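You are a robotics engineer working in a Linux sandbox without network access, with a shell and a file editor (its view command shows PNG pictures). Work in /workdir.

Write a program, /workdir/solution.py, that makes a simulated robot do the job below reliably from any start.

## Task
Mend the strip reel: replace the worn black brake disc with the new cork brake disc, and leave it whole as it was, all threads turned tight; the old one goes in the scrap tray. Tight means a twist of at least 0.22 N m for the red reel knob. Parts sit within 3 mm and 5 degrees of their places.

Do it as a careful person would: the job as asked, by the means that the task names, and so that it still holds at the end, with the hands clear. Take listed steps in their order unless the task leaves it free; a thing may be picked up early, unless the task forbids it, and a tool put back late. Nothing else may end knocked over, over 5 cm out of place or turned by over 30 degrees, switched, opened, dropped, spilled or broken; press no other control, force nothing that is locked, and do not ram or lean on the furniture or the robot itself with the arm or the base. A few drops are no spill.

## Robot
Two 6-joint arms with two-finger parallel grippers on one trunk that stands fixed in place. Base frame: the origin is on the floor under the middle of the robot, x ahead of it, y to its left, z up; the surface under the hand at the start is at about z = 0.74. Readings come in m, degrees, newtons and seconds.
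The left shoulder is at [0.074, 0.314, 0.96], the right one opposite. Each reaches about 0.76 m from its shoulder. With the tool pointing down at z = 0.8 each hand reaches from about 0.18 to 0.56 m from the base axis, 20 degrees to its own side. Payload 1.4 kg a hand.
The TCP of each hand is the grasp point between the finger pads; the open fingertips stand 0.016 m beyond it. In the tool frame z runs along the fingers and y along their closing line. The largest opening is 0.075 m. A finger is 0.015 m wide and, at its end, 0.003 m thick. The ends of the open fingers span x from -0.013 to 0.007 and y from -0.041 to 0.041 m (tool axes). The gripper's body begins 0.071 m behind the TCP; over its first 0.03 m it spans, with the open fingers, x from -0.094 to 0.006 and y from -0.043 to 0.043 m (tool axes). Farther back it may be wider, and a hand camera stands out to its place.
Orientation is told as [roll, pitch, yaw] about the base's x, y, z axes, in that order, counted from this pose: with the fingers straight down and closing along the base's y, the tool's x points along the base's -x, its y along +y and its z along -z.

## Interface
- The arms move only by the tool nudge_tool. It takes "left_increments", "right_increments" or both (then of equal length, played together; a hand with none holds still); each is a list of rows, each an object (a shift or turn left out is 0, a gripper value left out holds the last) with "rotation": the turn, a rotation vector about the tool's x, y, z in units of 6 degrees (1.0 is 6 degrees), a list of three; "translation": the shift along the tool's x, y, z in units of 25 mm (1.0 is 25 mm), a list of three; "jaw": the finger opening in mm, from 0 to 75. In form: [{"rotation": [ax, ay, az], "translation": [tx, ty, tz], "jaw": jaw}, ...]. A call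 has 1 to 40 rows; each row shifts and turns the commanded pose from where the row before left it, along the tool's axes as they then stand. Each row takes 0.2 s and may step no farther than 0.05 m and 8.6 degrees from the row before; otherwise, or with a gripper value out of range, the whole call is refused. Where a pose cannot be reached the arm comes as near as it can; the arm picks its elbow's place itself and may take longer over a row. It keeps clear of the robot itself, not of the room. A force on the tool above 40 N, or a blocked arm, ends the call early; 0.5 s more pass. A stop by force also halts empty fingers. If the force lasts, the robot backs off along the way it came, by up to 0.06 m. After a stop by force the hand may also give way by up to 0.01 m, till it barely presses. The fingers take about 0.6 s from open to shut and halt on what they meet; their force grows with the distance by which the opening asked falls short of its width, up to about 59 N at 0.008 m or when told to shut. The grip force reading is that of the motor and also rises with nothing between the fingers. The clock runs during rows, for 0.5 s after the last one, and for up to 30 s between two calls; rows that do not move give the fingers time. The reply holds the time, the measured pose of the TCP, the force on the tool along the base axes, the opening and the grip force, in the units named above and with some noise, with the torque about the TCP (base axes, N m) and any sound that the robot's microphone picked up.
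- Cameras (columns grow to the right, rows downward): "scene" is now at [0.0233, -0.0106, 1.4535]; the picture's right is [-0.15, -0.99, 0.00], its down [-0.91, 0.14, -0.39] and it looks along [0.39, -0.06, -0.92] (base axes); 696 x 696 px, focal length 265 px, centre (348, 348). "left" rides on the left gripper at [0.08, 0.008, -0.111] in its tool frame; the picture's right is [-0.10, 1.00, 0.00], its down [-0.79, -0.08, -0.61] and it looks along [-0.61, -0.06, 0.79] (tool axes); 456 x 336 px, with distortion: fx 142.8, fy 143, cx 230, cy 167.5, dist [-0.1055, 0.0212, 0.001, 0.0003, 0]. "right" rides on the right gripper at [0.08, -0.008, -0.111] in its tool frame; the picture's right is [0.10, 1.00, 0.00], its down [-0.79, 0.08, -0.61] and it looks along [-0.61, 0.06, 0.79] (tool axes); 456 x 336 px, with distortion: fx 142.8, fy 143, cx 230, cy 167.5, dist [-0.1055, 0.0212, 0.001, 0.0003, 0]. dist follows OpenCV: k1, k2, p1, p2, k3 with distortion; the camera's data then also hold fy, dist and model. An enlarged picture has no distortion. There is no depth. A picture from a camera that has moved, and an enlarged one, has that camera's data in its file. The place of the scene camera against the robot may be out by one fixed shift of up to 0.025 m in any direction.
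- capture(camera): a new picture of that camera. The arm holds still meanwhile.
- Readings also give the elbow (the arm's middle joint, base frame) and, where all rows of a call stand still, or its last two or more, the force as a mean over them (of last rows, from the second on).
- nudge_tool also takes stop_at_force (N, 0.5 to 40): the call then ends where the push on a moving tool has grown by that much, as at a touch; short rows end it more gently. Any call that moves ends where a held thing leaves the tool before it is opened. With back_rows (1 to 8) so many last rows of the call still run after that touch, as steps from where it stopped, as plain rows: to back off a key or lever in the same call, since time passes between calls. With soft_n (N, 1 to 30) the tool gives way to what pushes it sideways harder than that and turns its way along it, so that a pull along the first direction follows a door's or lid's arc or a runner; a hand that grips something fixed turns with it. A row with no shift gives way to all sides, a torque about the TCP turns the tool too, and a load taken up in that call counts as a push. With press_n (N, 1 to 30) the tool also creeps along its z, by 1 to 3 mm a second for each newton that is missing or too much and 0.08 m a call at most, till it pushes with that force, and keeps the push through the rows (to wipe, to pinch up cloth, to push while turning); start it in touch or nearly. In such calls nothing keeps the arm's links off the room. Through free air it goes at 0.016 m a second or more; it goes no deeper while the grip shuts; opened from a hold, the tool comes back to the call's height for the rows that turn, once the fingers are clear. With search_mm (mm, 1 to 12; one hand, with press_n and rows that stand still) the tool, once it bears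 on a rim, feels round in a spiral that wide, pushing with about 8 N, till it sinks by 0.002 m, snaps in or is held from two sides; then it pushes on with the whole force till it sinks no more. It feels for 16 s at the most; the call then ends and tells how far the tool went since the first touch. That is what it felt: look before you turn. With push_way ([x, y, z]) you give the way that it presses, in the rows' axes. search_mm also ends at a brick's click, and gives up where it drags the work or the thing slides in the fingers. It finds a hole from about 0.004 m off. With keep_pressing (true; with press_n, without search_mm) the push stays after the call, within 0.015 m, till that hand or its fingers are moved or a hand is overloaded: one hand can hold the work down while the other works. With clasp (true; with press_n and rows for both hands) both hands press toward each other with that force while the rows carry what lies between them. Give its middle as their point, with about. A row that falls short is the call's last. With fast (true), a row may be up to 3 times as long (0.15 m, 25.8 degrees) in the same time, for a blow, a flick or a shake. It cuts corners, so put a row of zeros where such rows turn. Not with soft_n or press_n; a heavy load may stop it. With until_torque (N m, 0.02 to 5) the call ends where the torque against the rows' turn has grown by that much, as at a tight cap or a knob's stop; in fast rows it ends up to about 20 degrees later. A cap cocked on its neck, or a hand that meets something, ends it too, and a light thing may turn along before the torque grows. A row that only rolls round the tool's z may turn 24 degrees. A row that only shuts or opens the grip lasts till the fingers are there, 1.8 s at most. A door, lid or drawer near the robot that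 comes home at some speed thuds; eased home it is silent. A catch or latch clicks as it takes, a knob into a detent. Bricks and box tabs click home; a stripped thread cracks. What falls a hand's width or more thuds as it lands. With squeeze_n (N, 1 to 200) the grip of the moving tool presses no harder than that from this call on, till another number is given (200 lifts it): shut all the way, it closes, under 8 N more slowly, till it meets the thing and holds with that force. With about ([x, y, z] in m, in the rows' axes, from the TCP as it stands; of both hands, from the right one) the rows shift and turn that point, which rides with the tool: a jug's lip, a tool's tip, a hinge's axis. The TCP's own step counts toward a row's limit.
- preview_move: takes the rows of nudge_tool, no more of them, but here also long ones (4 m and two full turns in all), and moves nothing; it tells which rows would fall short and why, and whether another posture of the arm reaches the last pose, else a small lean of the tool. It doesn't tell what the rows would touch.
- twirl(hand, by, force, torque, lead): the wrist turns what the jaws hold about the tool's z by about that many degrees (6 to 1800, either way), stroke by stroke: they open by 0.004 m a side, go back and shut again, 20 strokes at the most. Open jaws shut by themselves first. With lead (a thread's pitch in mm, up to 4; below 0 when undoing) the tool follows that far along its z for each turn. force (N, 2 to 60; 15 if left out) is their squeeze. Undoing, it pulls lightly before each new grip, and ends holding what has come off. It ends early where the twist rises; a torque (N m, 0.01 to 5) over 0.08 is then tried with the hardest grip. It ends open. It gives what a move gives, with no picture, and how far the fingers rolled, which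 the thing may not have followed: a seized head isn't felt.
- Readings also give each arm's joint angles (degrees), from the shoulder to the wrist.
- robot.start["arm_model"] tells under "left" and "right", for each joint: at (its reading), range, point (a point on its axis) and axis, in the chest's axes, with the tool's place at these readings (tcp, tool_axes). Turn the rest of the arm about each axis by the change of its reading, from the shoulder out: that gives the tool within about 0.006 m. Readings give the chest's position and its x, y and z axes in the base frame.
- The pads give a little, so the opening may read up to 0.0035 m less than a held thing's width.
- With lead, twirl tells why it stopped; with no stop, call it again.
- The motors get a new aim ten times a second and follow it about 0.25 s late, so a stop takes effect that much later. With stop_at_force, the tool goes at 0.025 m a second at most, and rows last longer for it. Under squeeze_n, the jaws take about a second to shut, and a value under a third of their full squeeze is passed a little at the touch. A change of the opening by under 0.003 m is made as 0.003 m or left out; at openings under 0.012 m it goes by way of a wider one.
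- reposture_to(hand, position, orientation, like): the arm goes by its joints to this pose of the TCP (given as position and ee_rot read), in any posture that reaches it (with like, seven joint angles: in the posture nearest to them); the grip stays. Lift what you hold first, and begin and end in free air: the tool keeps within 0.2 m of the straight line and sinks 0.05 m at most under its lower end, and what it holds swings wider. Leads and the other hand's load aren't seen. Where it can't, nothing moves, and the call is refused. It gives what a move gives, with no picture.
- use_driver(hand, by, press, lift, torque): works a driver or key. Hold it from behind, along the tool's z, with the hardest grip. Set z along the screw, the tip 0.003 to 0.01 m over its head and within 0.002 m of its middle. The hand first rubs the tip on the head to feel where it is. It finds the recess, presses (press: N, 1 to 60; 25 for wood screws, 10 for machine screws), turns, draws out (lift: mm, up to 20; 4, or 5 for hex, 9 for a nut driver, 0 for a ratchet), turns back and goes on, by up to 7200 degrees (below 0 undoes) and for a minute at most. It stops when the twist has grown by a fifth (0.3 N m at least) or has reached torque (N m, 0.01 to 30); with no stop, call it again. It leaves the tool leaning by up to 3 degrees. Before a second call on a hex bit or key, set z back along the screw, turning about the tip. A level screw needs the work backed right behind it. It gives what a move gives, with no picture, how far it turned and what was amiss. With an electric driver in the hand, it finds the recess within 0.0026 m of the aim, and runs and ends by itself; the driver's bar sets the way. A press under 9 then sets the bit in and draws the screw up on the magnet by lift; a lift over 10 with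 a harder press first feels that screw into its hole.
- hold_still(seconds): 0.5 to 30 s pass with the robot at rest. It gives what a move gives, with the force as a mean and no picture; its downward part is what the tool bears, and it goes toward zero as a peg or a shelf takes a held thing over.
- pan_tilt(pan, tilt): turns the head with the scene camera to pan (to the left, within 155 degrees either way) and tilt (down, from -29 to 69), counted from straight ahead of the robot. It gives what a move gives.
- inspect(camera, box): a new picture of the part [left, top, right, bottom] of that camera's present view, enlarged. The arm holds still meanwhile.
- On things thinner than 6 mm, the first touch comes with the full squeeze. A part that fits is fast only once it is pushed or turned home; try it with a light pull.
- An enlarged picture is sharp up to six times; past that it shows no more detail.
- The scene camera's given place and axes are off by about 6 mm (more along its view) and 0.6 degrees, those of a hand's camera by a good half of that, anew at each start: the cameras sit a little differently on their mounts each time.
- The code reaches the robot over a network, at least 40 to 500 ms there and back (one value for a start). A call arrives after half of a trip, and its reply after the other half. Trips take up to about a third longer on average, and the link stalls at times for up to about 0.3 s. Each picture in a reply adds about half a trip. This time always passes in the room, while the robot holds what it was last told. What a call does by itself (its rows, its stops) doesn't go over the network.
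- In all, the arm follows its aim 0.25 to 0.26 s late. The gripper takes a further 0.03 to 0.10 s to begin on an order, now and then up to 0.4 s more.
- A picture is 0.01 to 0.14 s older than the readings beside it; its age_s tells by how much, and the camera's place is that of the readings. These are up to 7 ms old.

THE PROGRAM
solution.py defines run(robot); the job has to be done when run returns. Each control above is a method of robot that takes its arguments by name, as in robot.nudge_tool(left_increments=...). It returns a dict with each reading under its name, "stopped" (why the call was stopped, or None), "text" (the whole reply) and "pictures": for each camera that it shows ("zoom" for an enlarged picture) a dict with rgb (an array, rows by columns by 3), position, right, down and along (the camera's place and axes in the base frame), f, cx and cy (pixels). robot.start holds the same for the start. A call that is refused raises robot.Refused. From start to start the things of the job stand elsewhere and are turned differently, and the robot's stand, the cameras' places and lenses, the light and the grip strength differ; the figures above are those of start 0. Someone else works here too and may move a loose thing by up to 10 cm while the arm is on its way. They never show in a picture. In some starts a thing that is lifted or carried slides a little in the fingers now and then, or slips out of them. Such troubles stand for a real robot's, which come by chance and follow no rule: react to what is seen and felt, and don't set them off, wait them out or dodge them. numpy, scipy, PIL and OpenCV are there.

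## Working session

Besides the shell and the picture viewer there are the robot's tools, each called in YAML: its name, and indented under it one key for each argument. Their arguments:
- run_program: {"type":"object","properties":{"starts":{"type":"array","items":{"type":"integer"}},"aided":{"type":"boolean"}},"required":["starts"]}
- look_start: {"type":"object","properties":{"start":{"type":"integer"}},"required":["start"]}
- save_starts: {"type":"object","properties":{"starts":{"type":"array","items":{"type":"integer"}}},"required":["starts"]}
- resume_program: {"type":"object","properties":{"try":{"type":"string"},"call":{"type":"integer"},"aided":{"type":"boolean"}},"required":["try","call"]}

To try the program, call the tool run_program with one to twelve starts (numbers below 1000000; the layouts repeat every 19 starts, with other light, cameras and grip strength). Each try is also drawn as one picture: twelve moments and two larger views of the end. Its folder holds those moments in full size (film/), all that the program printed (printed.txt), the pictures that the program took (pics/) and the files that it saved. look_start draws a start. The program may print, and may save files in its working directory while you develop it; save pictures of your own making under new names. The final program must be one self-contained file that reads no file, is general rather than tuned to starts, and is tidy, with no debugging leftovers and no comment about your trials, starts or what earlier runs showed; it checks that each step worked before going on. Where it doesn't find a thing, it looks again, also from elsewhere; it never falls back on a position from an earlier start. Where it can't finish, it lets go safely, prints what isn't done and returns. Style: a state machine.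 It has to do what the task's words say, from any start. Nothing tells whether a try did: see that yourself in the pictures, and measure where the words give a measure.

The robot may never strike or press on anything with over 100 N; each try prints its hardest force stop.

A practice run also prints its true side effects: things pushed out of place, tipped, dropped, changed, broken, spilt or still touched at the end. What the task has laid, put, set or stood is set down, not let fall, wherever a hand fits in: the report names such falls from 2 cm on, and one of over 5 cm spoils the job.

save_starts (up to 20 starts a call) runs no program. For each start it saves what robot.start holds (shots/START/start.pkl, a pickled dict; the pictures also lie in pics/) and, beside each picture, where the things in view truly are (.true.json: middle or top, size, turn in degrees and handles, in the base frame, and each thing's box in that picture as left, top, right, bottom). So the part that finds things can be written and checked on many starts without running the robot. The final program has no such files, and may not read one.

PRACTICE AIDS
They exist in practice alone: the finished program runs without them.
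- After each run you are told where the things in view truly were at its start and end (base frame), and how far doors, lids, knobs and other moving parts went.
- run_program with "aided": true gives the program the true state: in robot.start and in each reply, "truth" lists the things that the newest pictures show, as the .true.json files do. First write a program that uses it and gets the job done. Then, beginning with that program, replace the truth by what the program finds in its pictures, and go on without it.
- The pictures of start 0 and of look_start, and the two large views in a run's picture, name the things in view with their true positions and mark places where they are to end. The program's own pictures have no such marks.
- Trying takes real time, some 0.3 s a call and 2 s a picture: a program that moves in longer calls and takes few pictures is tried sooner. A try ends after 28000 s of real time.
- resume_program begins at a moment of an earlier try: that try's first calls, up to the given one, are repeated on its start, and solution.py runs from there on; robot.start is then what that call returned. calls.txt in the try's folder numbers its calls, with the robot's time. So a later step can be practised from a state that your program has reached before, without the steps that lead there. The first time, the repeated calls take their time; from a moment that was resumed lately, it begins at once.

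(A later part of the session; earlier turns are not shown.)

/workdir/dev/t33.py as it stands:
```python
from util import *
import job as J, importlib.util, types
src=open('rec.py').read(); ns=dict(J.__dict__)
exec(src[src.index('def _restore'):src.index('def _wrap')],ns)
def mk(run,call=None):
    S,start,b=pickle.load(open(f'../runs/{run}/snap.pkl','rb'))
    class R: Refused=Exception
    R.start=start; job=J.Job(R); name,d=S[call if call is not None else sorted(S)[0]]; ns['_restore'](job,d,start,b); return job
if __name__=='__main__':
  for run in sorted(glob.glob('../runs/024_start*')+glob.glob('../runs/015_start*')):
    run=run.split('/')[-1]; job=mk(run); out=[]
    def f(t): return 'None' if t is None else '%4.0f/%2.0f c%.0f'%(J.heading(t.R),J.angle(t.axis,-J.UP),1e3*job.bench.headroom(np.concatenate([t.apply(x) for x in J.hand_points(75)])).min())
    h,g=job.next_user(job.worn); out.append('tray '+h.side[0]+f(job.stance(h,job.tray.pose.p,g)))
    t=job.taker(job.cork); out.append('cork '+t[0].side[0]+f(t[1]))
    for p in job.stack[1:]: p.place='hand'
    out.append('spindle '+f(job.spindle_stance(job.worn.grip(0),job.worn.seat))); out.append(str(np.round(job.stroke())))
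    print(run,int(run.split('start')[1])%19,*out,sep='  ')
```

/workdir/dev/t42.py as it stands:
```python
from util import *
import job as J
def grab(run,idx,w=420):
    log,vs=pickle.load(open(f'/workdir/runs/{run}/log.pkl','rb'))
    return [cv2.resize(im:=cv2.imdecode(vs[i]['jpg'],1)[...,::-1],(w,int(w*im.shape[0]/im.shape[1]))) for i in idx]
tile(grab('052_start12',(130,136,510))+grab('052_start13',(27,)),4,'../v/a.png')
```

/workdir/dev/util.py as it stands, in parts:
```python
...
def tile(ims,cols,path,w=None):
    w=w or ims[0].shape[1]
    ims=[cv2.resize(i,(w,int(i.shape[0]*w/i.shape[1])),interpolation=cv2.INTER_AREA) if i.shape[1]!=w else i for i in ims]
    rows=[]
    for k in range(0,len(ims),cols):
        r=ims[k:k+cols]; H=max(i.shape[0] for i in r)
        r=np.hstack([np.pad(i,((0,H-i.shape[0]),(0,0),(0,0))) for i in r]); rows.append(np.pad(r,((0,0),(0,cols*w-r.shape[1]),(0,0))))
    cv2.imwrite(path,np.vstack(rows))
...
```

View /workdir/v/a.png

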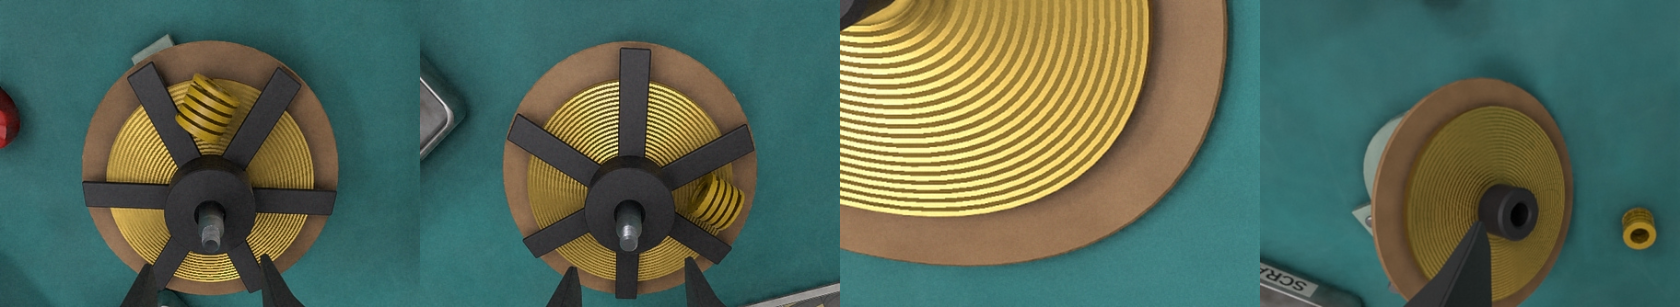

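```bash
cd /workdir/dev; cat > t43.py <<'E'
from t33 import *
from t42 import grab
job=mk('052_start12'); b=job.bench
m=np.dstack([(b.maps['other']==0)*120,(b.maps['tall']==0)*255,0*b.maps['tall']]).astype(np.uint8)
for p,c in (((0.53,0.606),(0,0,255)),((0.377,0.18),(255,255,255))):
    i,j=np.rint((np.array(p)-b.grid[0,0,:2])/b.CELL).astype(int); cv2.circle(m,(int(j),int(i)),3,c,-1)
m=cv2.resize(m[::-1,::-1][60:260],None,fx=2,fy=2,interpolation=cv2.INTER_NEAREST)
s=cv2.imread('../runs/052_start12/pics/000_scene.png')[100:480]
tile([cv2.resize(s,(642,350)),grab('052_start12',(0,),642)[0],m],3,'../v/a.png')
E
python3 t43.py
```

```text
(no output)
```

View /workdir/v/a.png

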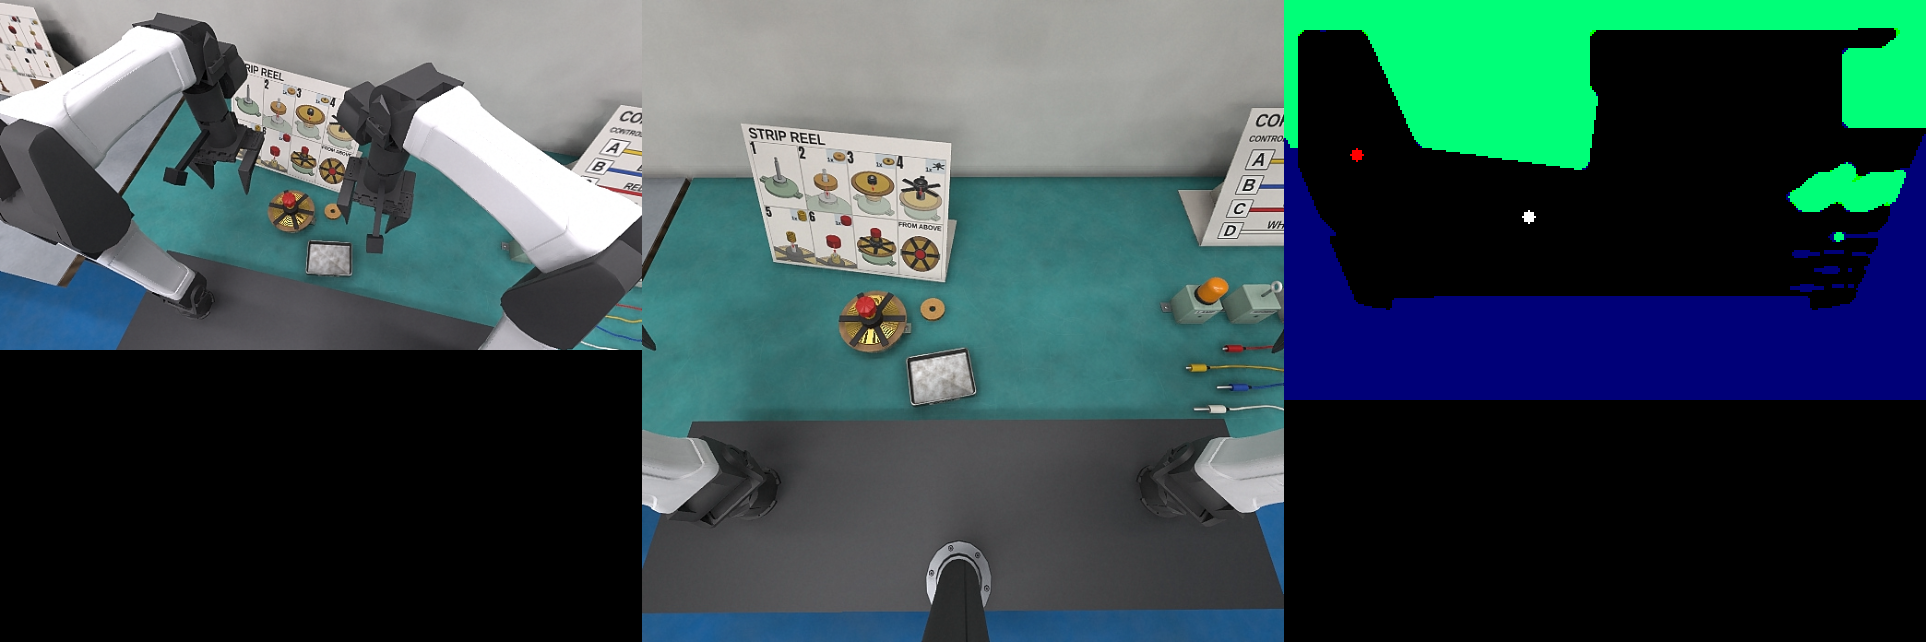

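```bash
cd /workdir/dev; ls; wc -l vis.py core.py shapes.py job.py rec.py
```

```text
base0.py
build.py
cal.py
core.py
e1.py
e2.py
e3.py
e4.py
e5.py
ed.py
job.py
job_v1.bak
kin0.py
mont.py
old
rec.py
scan.py
shapes.py
t1.py
t10.py
t11.py
t12.py
t13.py
t14.py
t15.py
t16.py
t17.py
t18.py
t19.py
t2.py
t20.py
t21.py
t22.py
t23.py
t23b.py
t24.py
t25.py
t26.py
t27.py
t28.py
t29.py
t3.py
t30.py
t31.py
t32.py
t33.py
t34.py
t35.py
t36.py
t4.py
t40.py
t41.py
t42.py
t43.py
t5.py
t6.py
t7.py
t8.py
t9.py
t9b.py
t9c.py
tidy1.py
tr.sh
util.py
vis.py
vw.py
x1.py
x2.py
x3.py
x4.py
x5.py
x6.py
x7.py
  357 vis.py
  348 core.py
  267 shapes.py
  870 job.py
  108 rec.py
 1950 total
```

```bash
cd /workdir/dev; cat job.py
```

```text
from shapes import *
#---


# The job

SPINDLE_TIP = TABLE + 0.108
PITCH = 1.25 * MM
TIGHT = 0.22  # N m
TWIST_MARGIN = 0.15  # N m that the joints' friction and noise may add to a reading
PLATE_EDGE = 0.16  # x of the front of the robot's own stand
LEANS = (0, 12, -12, 22, -22, 32, -32)  # of the tool for taking a part, the best first
TIPPING_LEANS = {90: (35, -27), 180: (42, -34)}  # of the tool for taking and setting down a part that is so turned
TIPPING_PADS = np.array([-4.0, 0.0, 9.5]) * MM  # the point of the tool that holds such a part's middle
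HEAD_VIEWS = ((0, 62), (25, 55), (-25, 55), (0, 45))  # pan and tilt
MOST_TURNS = 12
MOST_REFITS = 2
MOST_TROUBLES = 25
MOST_STEPS = 300


def hand_points(opening):
    """Points on the fingertips, on the underside of the fingers, the body and the camera, and round the wrist."""
    half = opening / 2
    tips = [corner + (0, sign * y, 0) for corner in (TIP, HEEL) for y in (half, half + 4) for sign in (-1, 1)]
    fingers = [(x, sign * y, -25) for x in (-40, -15, 7) for y in (half, half + 18) for sign in (-1, 1)]
    layers = ((np.linspace(-94, 7, 7), 55, -71), ((45, 68), 20, -100), ((100,), 20, -125), ((-80, -10), 35, -240))
    body = [(x, y, z) for xs, width, z in layers for x in xs for y in np.linspace(-width, width, 7)]
    return np.array(tips) * MM, np.array(fingers + body) * MM, ring(np.array([-44, 0, -180]), 90) * MM


def standing(pose, z):
    """This pose made upright, at this height."""
    return Pose([*pose.p[:2], z], swing(pose.axis, UP) @ pose.R)


def in_front(points):
    return points[..., 0] > 0.15


class Job:
    """The state machine. Each state does one step, checks it and returns the next state, or raises Trouble.

    A part's place is "spindle", "hand", "bench" or "tray"; after a fall it is "lost" till it is sought, and then
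    "astray" if it was found or "hidden" if not. The worker is the hand that does all work at the spindle.
    Askew tells that the uppermost part on the spindle was not seated properly and has to come off again.
    """

    def __init__(self, robot):
        self.link = Link(robot)
        self.hands = [Hand(self.link, side) for side in ("left", "right")]
        self.knob = Part("red reel knob", [knob_shape()], "red", radius=19, core=18.7, height=20, seat=98, clear=2.5,
                         shows_tilt=False, lying=lying_shape(18.1, 9.6, rough=0.9), capped=True)
        self.spring = Part("yellow brake spring", [spring_shape()], "yellow", radius=11.5, core=11.5, height=20,
                           seat=78, clear=3.5, lying=lying_shape(11.5, 9.7, rough=0.4))
        self.keeper = Part("black star keeper", [keeper_shape()], "grey", radius=68, core=23, height=23, seat=55,
                           clear=7, brim=3, symmetry=60)
        self.reel = Part("brass coil reel", [reel_shape()], "brass", radius=70, core=15, height=25, seat=47,
                         clear=10.5, brim=5)
        disc = dict(radius=27, core=27, height=11, seat=36, clear=2)
        self.worn = Part("worn black brake disc", [disc_shape(top, "dark", "warm") for top in ("warm", "dark")],
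                         "grey", **disc, lying=lying_shape(27, 5.2, "dark"))
        self.cork = Part("new cork brake disc", [disc_shape("warm", "warm", "light")], "tan", **disc,
                         lying=lying_shape(27, 5.2))
        self.tray = Tray()
        self.stack = [self.worn, self.reel, self.keeper, self.spring, self.knob]
        self.wanted = [self.cork] + self.stack[1:]
        self.parts = [self.cork] + self.stack
        self.spindle = self.bench = self.worker = self.part = None
        self.head_shift = np.zeros(3)
        self.spots, self.unknown = {}, []
        self.lined_up = self.tight = self.askew = False
        self.turns, self.thread_turns = 0.0, MOST_TURNS
        self.troubles = self.refits = 0

    def run(self):
        state = self.survey
        for _ in range(MOST_STEPS):
            try:
                state = state()
            except Exception as trouble:  # whatever went wrong, a held part must still end safely
                print(f"{state.__name__}: {trouble}")
                state = self.recover
            if state is None:
                return
        self.give_up()

    # States

    def survey(self):
        """Find the reel, the cork disc and the tray with the head camera."""
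        for pan, tilt in HEAD_VIEWS:
            view = self.overview(pan, tilt)
            for part, z in ((self.reel, self.reel.seat), (self.cork, TABLE)):
                part.pose = part.pose or part.find(view, Pose([0.4, 0, z]), 0.5, in_front, depth=0.02, tilt=0.5)
            self.tray.pose = self.tray.pose or self.tray.find(view, Pose([0.4, 0, TABLE]), 0.5, in_front)
            if self.reel.pose and self.cork.pose and self.tray.pose:
                break
        else:
            raise Trouble("the reel, the cork disc and the tray are not all in sight")
        reel = self.reel.pose
        self.bench = Bench(view, [self.reel.hull(reel, 0.012), self.reel.hull(reel.shifted(-0.047 * UP), 0.02),
                                  ring(reel.p + 0.071 * UP, 0.03), self.cork.hull(self.cork.pose, 0.008),
                                  self.tray.hull(self.tray.pose, 0.015)])
        self.head_shift[2] += self.reel.seat - reel.p[2]
        self.cork.pose, self.cork.place, self.cork.turned = standing(self.cork.pose, TABLE), "bench", 0
        self.set_spindle(reel.p)
        self.worker = min(self.hands, key=lambda hand: apart(hand.base, self.spindle))
        return self.line_up

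    def line_up(self):
        """Look at the reel from several sides, to fix the spindle's place and learn the arm's errors."""
        hand = self.use(self.worker)
        above = self.spindle + (CRUISE + 0.015 - TABLE) * UP
        for turn in (0, 35, -35):
            hand.travel(upright(above, hand.bearing(above) + turn))
            seen = self.sight_spindle(span=0.04, doubt=15)
            if seen is not None:
                break
        else:
            self.worker = self.reel.pose = self.cork.pose = self.tray.pose = None
            raise Trouble("the hand's camera does not find the reel")
        shift = (seen - self.spindle) * [1, 1, 0]
        self.head_shift += shift
        self.bench.grid = self.bench.grid + shift
        for thing in (self.cork, self.tray):
            thing.pose = thing.pose.shifted(shift)
        self.set_spindle(seen)
        low, high = self.stroke()
        sightings = 0
        for yaw in np.linspace(high, low, 5):
            hand.travel(upright([*self.spindle[:2], CRUISE], yaw))
            sightings += self.sight_spindle(span=0.015) is not None
        if sightings < 3:
            raise Trouble("the reel does not show well enough from above")
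        self.lined_up = True
        for part in (self.reel, self.keeper, self.knob, self.spring):
            self.spots[part] = self.free_spot(part, [(hand, part.grip(0))])
        return self.choose

    def choose(self):
        """Pick the next step from where the parts are."""
        if not self.lined_up:
            return self.line_up if self.worker else self.survey
        if self.tray.place == "lost":
            return self.seek_tray
        strays = [part for part in self.parts if part.place in ("lost", "hidden", "astray")]
        stripped = self.stack == self.wanted[:len(self.stack)] and not self.askew and set(strays) <= {self.worn}
        due = self.wanted[len(self.stack)] if stripped and len(self.stack) < len(self.wanted) else None
        for hand in self.hands:
            if hand.held:
                part = self.part = hand.held
                if part is self.worn and not hand.unseen and self.stance(hand, self.tray.pose.p, hand.grip):
                    return self.scrap
                straight = not hand.unseen and angle(hand.grip.axis, -UP) < 8
                if part is due and hand is self.worker and straight and hand.tries < 2:
                    return self.start_thread if due is self.knob else self.put_on
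                return self.park
        for self.part in strays:
            if self.part.place == "lost":
                return self.seek
            if self.part.place == "astray" and self.part.turned and self.tipper(self.part, self.part.pose):
                return self.stand_up
            if self.part.place == "astray" and self.taker(self.part):
                return self.pick_up
        if not stripped:
            if not self.stack:
                return self.give_up
            self.part = self.stack[-1]
            return self.unscrew if self.part is self.knob else self.take_off
        self.part = self.worn if self.worn.place == "bench" else due
        if self.part:
            return self.pick_up if self.taker(self.part) else self.give_up
        return self.check if self.tight else self.screw_down

    def unscrew(self):
        """Turn the knob back stroke by stroke, till a light pull lifts it."""
        hand, knob = self.worker, self.knob
        low, high = self.approach_knob()
        self.tight = False
        for _ in range(int(MOST_TURNS * 360 / (high - low))):
            self.grip_knob(low)
            if self.turn_knob(high):
                raise Trouble("the knob does not turn")
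            if self.knob_is_loose():
                self.thread_turns = min(self.thread_turns, self.turns)
                self.carry(hand, knob, knob.grip(0))
                return self.choose
        raise Trouble("the knob does not come off")

    def take_off(self):
        """Lift the uppermost part off the spindle."""
        hand, part = self.use(self.worker), self.part
        tool = self.spindle_stance(part.grip(0), part.pose.p[2])
        self.sight_seated(part, heading(tool.R))
        if part.yaw is None:
            part.yaw = heading(part.pose.R)
        hand.travel(at_height(tool, CRUISE))
        self.descend(hand, tool)
        self.grasp(hand, part)
        self.carry(hand, part, tool.inv() @ part.pose)
        return self.choose

    def pick_up(self):
        """Take a part from where it lies."""
        part = self.part
        hand, tool = self.taker(part)
        self.reach_for(hand, part, tool)
        self.grasp(hand, part)
        self.carry(hand, part, hand.pose.inv() @ part.pose)
        if angle(part.pose.axis, UP) > 8:
            held = hand.pose @ hand.grip
            hand.travel(at_height(standing(held, held.p[2]) @ hand.grip.inv(), CRUISE))
        return self.choose

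    def stand_up(self):
        """Take a part that is turned over in such a way that, set down on its edge, it comes a quarter turn back."""
        part = self.part
        hand, tool, take, put = self.tipper(part, part.pose)
        self.reach_for(hand, part, tool)
        self.grasp(hand, part)
        slant = np.radians(part.turned - abs(take - put))
        middle = UP * (part.core * np.sin(slant) + part.height / 2 * abs(np.cos(slant)))
        self.carry(hand, part, (upright(middle, 180 * (take > put), put) @ Pose(-TIPPING_PADS)).inv())
        part.turned -= 90
        return self.choose

    def park(self):
        """Set the held part down on a free spot, from which the hand that needs it next can take it."""
        part = self.part
        hand = self.holder()
        users = [(hand, hand.grip), self.next_user(part)]
        spot = self.spots.pop(part, None)
        if spot is None or not self.is_free(part, spot, users):
            spot = self.free_spot(part, users)
        if spot is None:
            raise Trouble(f"there is no free spot for the {part.name}")
        handy = [yaw for yaw in range(0, 360, 15) if part.turned and self.tipper(part, Pose(spot, spin(yaw)))]
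        tool = self.stance(hand, spot, hand.grip, handy) or self.stance(hand, spot, hand.grip)
        hand.travel(at_height(tool, CRUISE))
        if self.touch_down(hand, Pose(spot, (tool @ hand.grip).R)) > (0.025 if hand.unseen else 0.007):
            self.unknown.append(Post(spot, part.radius, 0.025))
            raise Trouble(f"something lies where the {part.name} was to go")
        self.release(hand, "bench", TABLE)
        self.sight(hand, part)
        return self.choose

    def scrap(self):
        """Set the worn disc down in the tray."""
        hand, tray = self.holder(), self.tray
        tool = self.stance(hand, tray.pose.p, hand.grip)
        place = Pose([*tray.pose.p[:2], tray.floor], (tool @ hand.grip).R)
        hand.travel(at_height(tool, CRUISE))
        for height in (CRUISE, tool.p[2] + 0.045):
            hand.go(at_height(tool, height), rest=1)
            if self.sight_tray(hand, place.p) < 0.042:
                return self.choose
        if self.touch_down(hand, place) > 0.012:
            raise Trouble("the worn disc does not reach the tray's floor")
        self.release(hand, "tray", tray.floor)
        if self.sight_tray(hand, place.p) < 0.02:
            self.worn.place = "bench"
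            raise Trouble("the worn disc is not in the tray")
        return self.choose

    def put_on(self):
        """Slide the held part down the spindle to its seat."""
        hand, part = self.worker, self.part
        yaws = None if part.yaw is None else part.yaw + np.arange(0, 360, part.symmetry or 360)
        place = self.align(self.spindle_stance(hand.grip, part.seat, yaws))
        seat = at_height(place, part.seat) @ hand.grip.inv()
        for _ in range(4):
            hand.lower(seat.shifted(-0.005 * UP), 7)
            foot = (hand.pose @ hand.grip).p
            if not self.holds(hand, part):
                raise Trouble(f"the {part.name} has left the fingers")
            if foot[2] > SPINDLE_TIP - 0.01 or apart(foot, self.spindle) > 0.01:
                raise Trouble(f"the {part.name} does not go onto the spindle")
            if foot[2] < part.seat + 0.003:
                break
            hand.feel_for_hole()
            seat = at_height(hand.pose, seat.p[2])
        else:
            raise Trouble(f"the {part.name} does not go down the spindle")
        self.release(hand, "spindle", part.seat)
        self.sight_seated(part, heading(hand.goal.R))
        if part.twisted > 3.5 and self.refits < MOST_REFITS:
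            self.refits, self.askew = self.refits + 1, True
            raise Trouble(f"the {part.name} has turned in the fingers")
        return self.choose

    def start_thread(self):
        """Set the knob on the spindle's tip and turn it till a light pull no longer lifts it."""
        hand, knob = self.worker, self.knob
        low, high = self.stroke()
        place = self.align(upright(self.spindle, high))
        hand.lower(at_height(place, SPINDLE_TIP - 0.008) @ hand.grip.inv(), 4, step=0.0015)
        knob.pose = at_height(place, (hand.goal @ hand.grip).p[2] - 0.0015)
        hand.go(knob.pose @ hand.grip.inv())
        knob.place, hand.held, self.turns = "spindle", None, self.thread_turns
        self.stack.append(knob)
        for _ in range(3):
            if not self.turn_knob(low, until_torque=0.15):
< truncated lines 304-565 >
...isfinite(cost[best]) and self.is_free(part, points[best], users):
                return points[best]
        return None

    # Looking

    def overview(self, pan, tilt):
        """The bench as the head camera sees it, with both hands out of the way."""
        for hand in self.hands:
            hand.stow()
        self.link("pan_tilt", pan=pan, tilt=tilt)
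        whole = View(self.link("capture", camera="scene")["pictures"]["scene"])
        corners = np.array([(x, y, TABLE) for x in (0.14, 0.7) for y in (-0.62, 0.62)])
        view = self.link.zoom("scene", whole.project(corners))
        view.camera = view.camera.shifted(self.head_shift)
        return view

    def likely_places(self, part):
        """Where to look for a lost part: round its last place, then where the head camera sees its colour."""
        places = [np.r_[part.pose.p[:2], TABLE]]
        yield places[0]
        for pan, tilt in HEAD_VIEWS[:3]:
            for patch in part.patches(self.overview(pan, tilt), places[0], 0.5, self.on_bench):
                if min(apart(patch, place) for place in places) > 0.04:
                    places.append(np.r_[patch[:2], TABLE])
                    yield places[-1]

    def hands_over(self, point):
        """Bring a hand over this point, then over points round it, wherever one gets there."""
        for hand in sorted(self.hands, key=lambda hand: hand is not self.worker):
            for spot in (point, *ring(point, 0.09, 3)):
                tool = self.stance(hand, np.r_[spot[:2], CRUISE], self.cork.grip(0))
                if tool:
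                    self.use(hand).travel(tool, jaw=WIDE)
                    yield hand

    def use(self, hand):
        """Make way for this hand; before its first step, place its camera against its fingertips."""
        for other in self.hands:
            if other is not hand:
                other.stow()
        tried = []
        while not hand.ready and len(tried) < 3:
            patch = Post(self.spindle, 0.075, 0)
            self.unknown += tried
            spot = self.free_spot(patch, [(hand, self.cork.grip(0))])
            self.unknown = [thing for thing in self.unknown if thing not in tried]
            if spot is None:
                break
            tried.append(Post(spot, 0.0, 0.0))
            tool = self.stance(hand, spot, self.cork.grip(0))
            tool = tool.shifted(0.04 * tool.R[:, 0])
            hand.travel(at_height(tool, CRUISE + 0.02), jaw=WIDE)
            hand.go(at_height(tool, TABLE + 0.1), rest=1)
            hand.ready = hand.find_fingertips()
        if not hand.ready:
            print(f"The {hand.side} fingertips do not show; that camera's place is taken as given.")
            hand.ready = True
        return hand

    def sight_spindle(self, span=0.008, doubt=0.8):
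        """Where the spindle stands, told by the reel's flange or by the base; the working hand learns from it."""
        hand = self.worker
        shape, z = (flange_shape(), self.reel.seat) if self.reel in self.stack else (base_shape(), TABLE)
        for part in self.stack:
            shape.solid(part.core / MM, (part.seat - z) / MM, (part.seat + part.height - z) / MM)
        foot = np.r_[self.spindle[:2], z]
        view = hand.look(ring(foot, 0.075 + span))
        if hand.held:
            spokes = hand.held is self.keeper
            view.cover(hand.held.hull(view.tool @ hand.grip, hand.held.core - hand.held.radius if spokes else 0.002))
        seen, matched = refine(view, shape, search(view, shape, Pose(foot), span, span / 2))
        if matched < 0.55 or len(shape.outline(view, seen)[0]) < 50:
            return None
        return hand.learn(view, seen, foot, (doubt, doubt, 0.5, 0.25)).p

    def sight(self, hand, part):
        """Find a part with the hand's camera, near where it was last seen."""
        trained = len(hand.sightings) > 1
        options = dict(depth=0.008 if part.turned else 0.004, tilt=2.0) if trained else dict(depth=0.02, tilt=5.0)
        nearest = min(thing.distance(part.pose.p) for thing in self.things(part))
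        flat = part.place == "bench" or nearest > part.radius + 0.005
        for attempt in range(3):
            if attempt == 2:
                hand.travel()
            rough = part.pose if attempt == 0 else part.find(
                hand.look(ring(part.pose.p, 0.12 + part.radius)), part.pose, 0.13, self.vacant(part), **options)
            if rough and flat and (trained or attempt == 0):
                rough = standing(rough, TABLE)
            view = rough and hand.look(part.hull(rough, 0.012 + options["depth"]))
            seen = rough and part.fit_resting(view, [rough], 0.012, **options)
            if seen:
                break
        else:
            part.place = "lost"
            raise Trouble(f"the {part.name} is not where it was")
        if part.turned:
            part.place = "astray"
            if flat and trained:
                ray = unit(view.camera.p - seen.p)
                seen = seen.shifted(ray * ray[2] * (TABLE - seen.p[2]))
        elif flat and part.shows_tilt:
            blur = (np.linalg.norm(view.camera.p - seen.p) / 0.15) ** 2
            doubt = blur * np.array((1.0, 1.5) if part is self.spring else (0.4, 0.3))
            seen = hand.learn(view, seen, standing(seen, TABLE).p, (100, 100, *doubt))
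        part.pose = standing(seen, TABLE) if flat else seen

    def shows_on_spindle(self, part, z, first_yaw):
        """Whether a part stands on the spindle at this height, as seen from above at this yaw or from other sides."""
        hand = self.use(self.worker)
        seat = standing(Pose(self.spindle, part.pose.R), z)
        for yaw in (first_yaw, *np.linspace(*self.stroke(), 3)):
            hand.travel(upright([*self.spindle[:2], CRUISE], yaw), jaw=part.opening)
            self.sight_spindle()
            seen = part.fit(hand.look(part.hull(seat, 0.012)), seat, 0.005)
            if seen and np.linalg.norm(seen.p - seat.p) < 0.005:
                part.pose = standing(Pose(self.spindle, seen.R), z)
                return True
        return False

    def sight_seated(self, part, yaw):
        """Make sure that a part of the stack is where it should be."""
        if not self.shows_on_spindle(part, part.pose.p[2], yaw):
            self.stack.remove(part)
            part.place = "lost"
            raise Trouble(f"the {part.name} does not show on its seat")

    def sight_tray(self, hand, point):
        """Find the tray with the hand's camera; tells how far inside its rim this point lies."""
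        tray = self.tray
        for again in (False, True):
            if again:
                hand.travel()
            view = hand.look(ring(tray.pose.p, 0.18))
            if hand.held:
                view.cover(hand.held.hull(view.tool @ hand.grip, 0.002))
            seen = tray.find(view, tray.pose, 0.12, self.vacant(tray))
            if seen:
                tray.pose = seen
                return -tray.distance(point)
        tray.place = "lost"
        raise Trouble("the tray is not where it was")

    def sight_grip(self, hand):
        """Feel that the part is still held, and see how it sits in the fingers."""
        part = hand.held
        if not self.holds(hand, part):
            raise Trouble(f"the {part.name} has left the fingers")
        if hand.unseen:
            return
        for span, tilt in ((0.008, 3.0), (0.016, 8.0)):
            view = hand.look(part.hull(hand.pose @ hand.grip, span + 0.004))
            seen = part.fit(view, view.tool @ hand.grip, span, depth=span / 2, tilt=tilt)
            if seen:
                hand.grip = view.tool.inv() @ seen
                return

    # Moves

    def holder(self):
        return next(hand for hand in self.hands if hand.held)

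    def holds(self, hand, part):
        """Whether the fingers' opening is this part's width."""
        widths = (2 * part.core, part.height) if part.turned == 90 else (2 * part.core,)
        return any(abs(hand.width - width / MM + 1) < 4 for width in widths)

    def reach_for(self, hand, part, tool):
        """Bring the open fingers round a part, looking all the way."""
        planned, turned = part.pose, part.turned
        tool = tool.shifted(-planned.p)
        self.use(hand).travel(at_height(tool.shifted(planned.p + 0.04 * planned.axis), CRUISE), jaw=part.opening)
        for rise, leeway in ((0.04, 0.015), (0.0, 0.008), (None, 0.003)):
            expected = part.pose
            self.sight(hand, part)
            goal = Pose(part.pose.p, swing(planned.axis, part.pose.axis)) @ tool
            spun = abs(wrap(heading(part.pose.R) - heading(planned.R), 360 if part.capped else 180))
            if angle(part.pose.axis, planned.axis) > 8 or part.turned != turned or (turned == 90 and spun > 7):
                hand.barred.append(goal)
                raise Trouble(f"the {part.name} does not lie as it seemed to")
            if apart(part.pose.p, expected.p) > leeway:
                raise Trouble(f"the {part.name} lies a little way off")
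            if rise and hand.lower(goal.shifted(rise * part.pose.axis), 10, step=0.005):
                hand.barred.append(goal)
                raise Trouble(f"the hand does not get to the {part.name}")
            if rise == 0:
                short = self.descend(hand, goal, part.pose.axis, 0.008 if turned else 0.003)
        hand.settle(goal.shifted(short * part.pose.axis))

    def descend(self, hand, tool, axis=UP, leeway=0.003):
        """Bring the open fingers down round a part, along its axis; tells how far short of this pose they stay."""
        rise = CRUISE - 0.01 - tool.p[2] if hand.pose.p[2] > CRUISE - 0.02 else 0.03
        hand.settle(tool.shifted(rise * axis))
        short = (hand.pose.p - tool.p) @ axis if hand.lower(tool, 6, step=0.005) else 0.0
        if short > leeway:
            hand.barred.append(tool)
            raise Trouble("the fingers met something on their way down")
        short = short if short > 0.003 else 0.0
        hand.settle(tool.shifted(short * axis))
        return short

    def grasp(self, hand, part, force=30):
        hand.set_jaw(0, squeeze_n=force)
        hand.tries = 0
        if not self.holds(hand, part):
            raise Trouble(f"the fingers have not got the {part.name}")

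    def carry(self, hand, part, grip):
        """Lift a gripped part straight up, and check how it is held."""
        hand.held, hand.grip, hand.unseen, part.place = part, grip, bool(part.turned), "hand"
        if part in self.stack:
            self.stack.remove(part)
            self.askew = False
            for other in self.parts:
                other.place = "lost" if other.place == "hidden" else other.place
        hand.go(at_height(hand.goal, CRUISE), step=0.008, rest=1)
        self.sight_grip(hand)

    def touch_down(self, hand, place):
        """Lower the held part till it touches; tells how far above this place it did."""
        hand.aim = hand.reading()
        hand.go(at_height(hand.goal, min(hand.goal.p[2], (place @ hand.grip.inv()).p[2] + 0.035)), rest=1)
        self.sight_grip(hand)
        tool = standing(place, place.p[2]) @ hand.grip.inv()
        hand.settle(tool.shifted(0.03 * UP), within=0.002)
        beyond = 0.025 if hand.unseen else 0.012
        if not hand.lower(tool.shifted(-beyond * UP), 4) or not self.holds(hand, hand.held):
            raise Trouble(f"the {hand.held.name} did not touch down")
        return hand.pose.p[2] - tool.p[2]

    def release(self, hand, place, z):
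        """Let go of the held part where it stands, and draw the fingers up."""
        part = hand.held
        part.pose, part.place = standing(hand.pose @ hand.grip, z), place
        hand.set_jaw(2 * part.core / MM + 10 if place == "tray" else part.opening)
        hand.held = None
        if place == "spindle":
            self.stack.append(part)
        hand.go(at_height(hand.goal, min(hand.goal.p[2] + 0.045, CRUISE)), step=0.01, rest=1)

    def align(self, tool):
        """Hold the part upright just over the spindle's tip; tells its pose there."""
        hand = self.worker
        hand.tries += 1
        hand.travel(Pose([*tool.p[:2], CRUISE], tool.R))
        self.sight_grip(hand)
        seen = self.sight_spindle()
        centre = self.spindle if seen is None else seen
        place = standing(Pose(centre, (tool @ hand.grip).R), SPINDLE_TIP + 0.006)
        hand.settle(place @ hand.grip.inv(), within=0.0007)
        return place

    def at_knob(self, yaw):
        """The tool's pose round the knob at this yaw."""
        return Pose(self.knob.pose.p, spin(yaw)) @ self.knob.grip(0).inv()

    def knob_yaw(self):
        """The working hand's yaw, counted on from its arm's bearing."""
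        bearing = self.worker.bearing(self.spindle)
        return bearing + wrap(heading(self.worker.goal.R) - bearing)

    def approach_knob(self):
        """Bring the fingers round the knob on the spindle, unless they hold it; tells the yaws of a stroke."""
        hand, knob = self.use(self.worker), self.knob
        tool = self.spindle_stance(knob.grip(0), knob.pose.p[2])
        if np.linalg.norm(hand.pose.p - tool.p) > 0.008 or not self.holds(hand, knob):
            self.sight_seated(knob, heading(tool.R))
            hand.travel(at_height(tool, CRUISE))
            self.descend(hand, tool)
        return self.stroke()

    def grip_knob(self, yaw, force=25):
        """Open the fingers, roll them round the knob to this yaw, and grip it."""
        hand = self.worker
        hand.set_jaw(self.knob.opening)
        hand.aim = hand.reading()
        hand.go(*[self.at_knob(a) for a in np.linspace(self.knob_yaw(), yaw, 4)], turn=8.4, rest=1)
        hand.settle(self.at_knob(yaw))
        self.grasp(hand, self.knob, force)

    def turn_knob(self, yaw, **options):
        """Turn the gripped knob to this yaw of the hand, following its thread; tells why it was stopped, if it was."""
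        hand, knob = self.worker, self.knob
        start, tool = self.knob_yaw(), hand.goal.shifted(-knob.pose.p)
        goals = [Pose(knob.pose.p + UP * PITCH * turn / 360, spin(turn)) @ tool
                 for turn in np.linspace(0, yaw - start, 4)[1:]]
        stopped = hand.move(*goals, turn=8.0, rest=1, **options)
        self.turns += (self.knob_yaw() - start) / 360
        knob.pose = Pose([*self.spindle[:2], np.clip(knob.seat + PITCH * self.turns, knob.seat, SPINDLE_TIP)])
        return stopped

    def knob_is_loose(self):
        """Whether a light pull lifts the gripped knob; if it stays, the hand eases off again."""
        hand = self.worker
        z = hand.pose.p[2]
        start = at_height(hand.goal, max(hand.goal.p[2], z))
        for pull, least in ((0.004, 0.002), (0.008, 0.005)):
            hand.go(start.shifted(pull * UP), rest=1)
            if hand.pose.p[2] - z < least:
                hand.go(start)
                return False
        return True


def run(robot):
    Job(robot).run()
```

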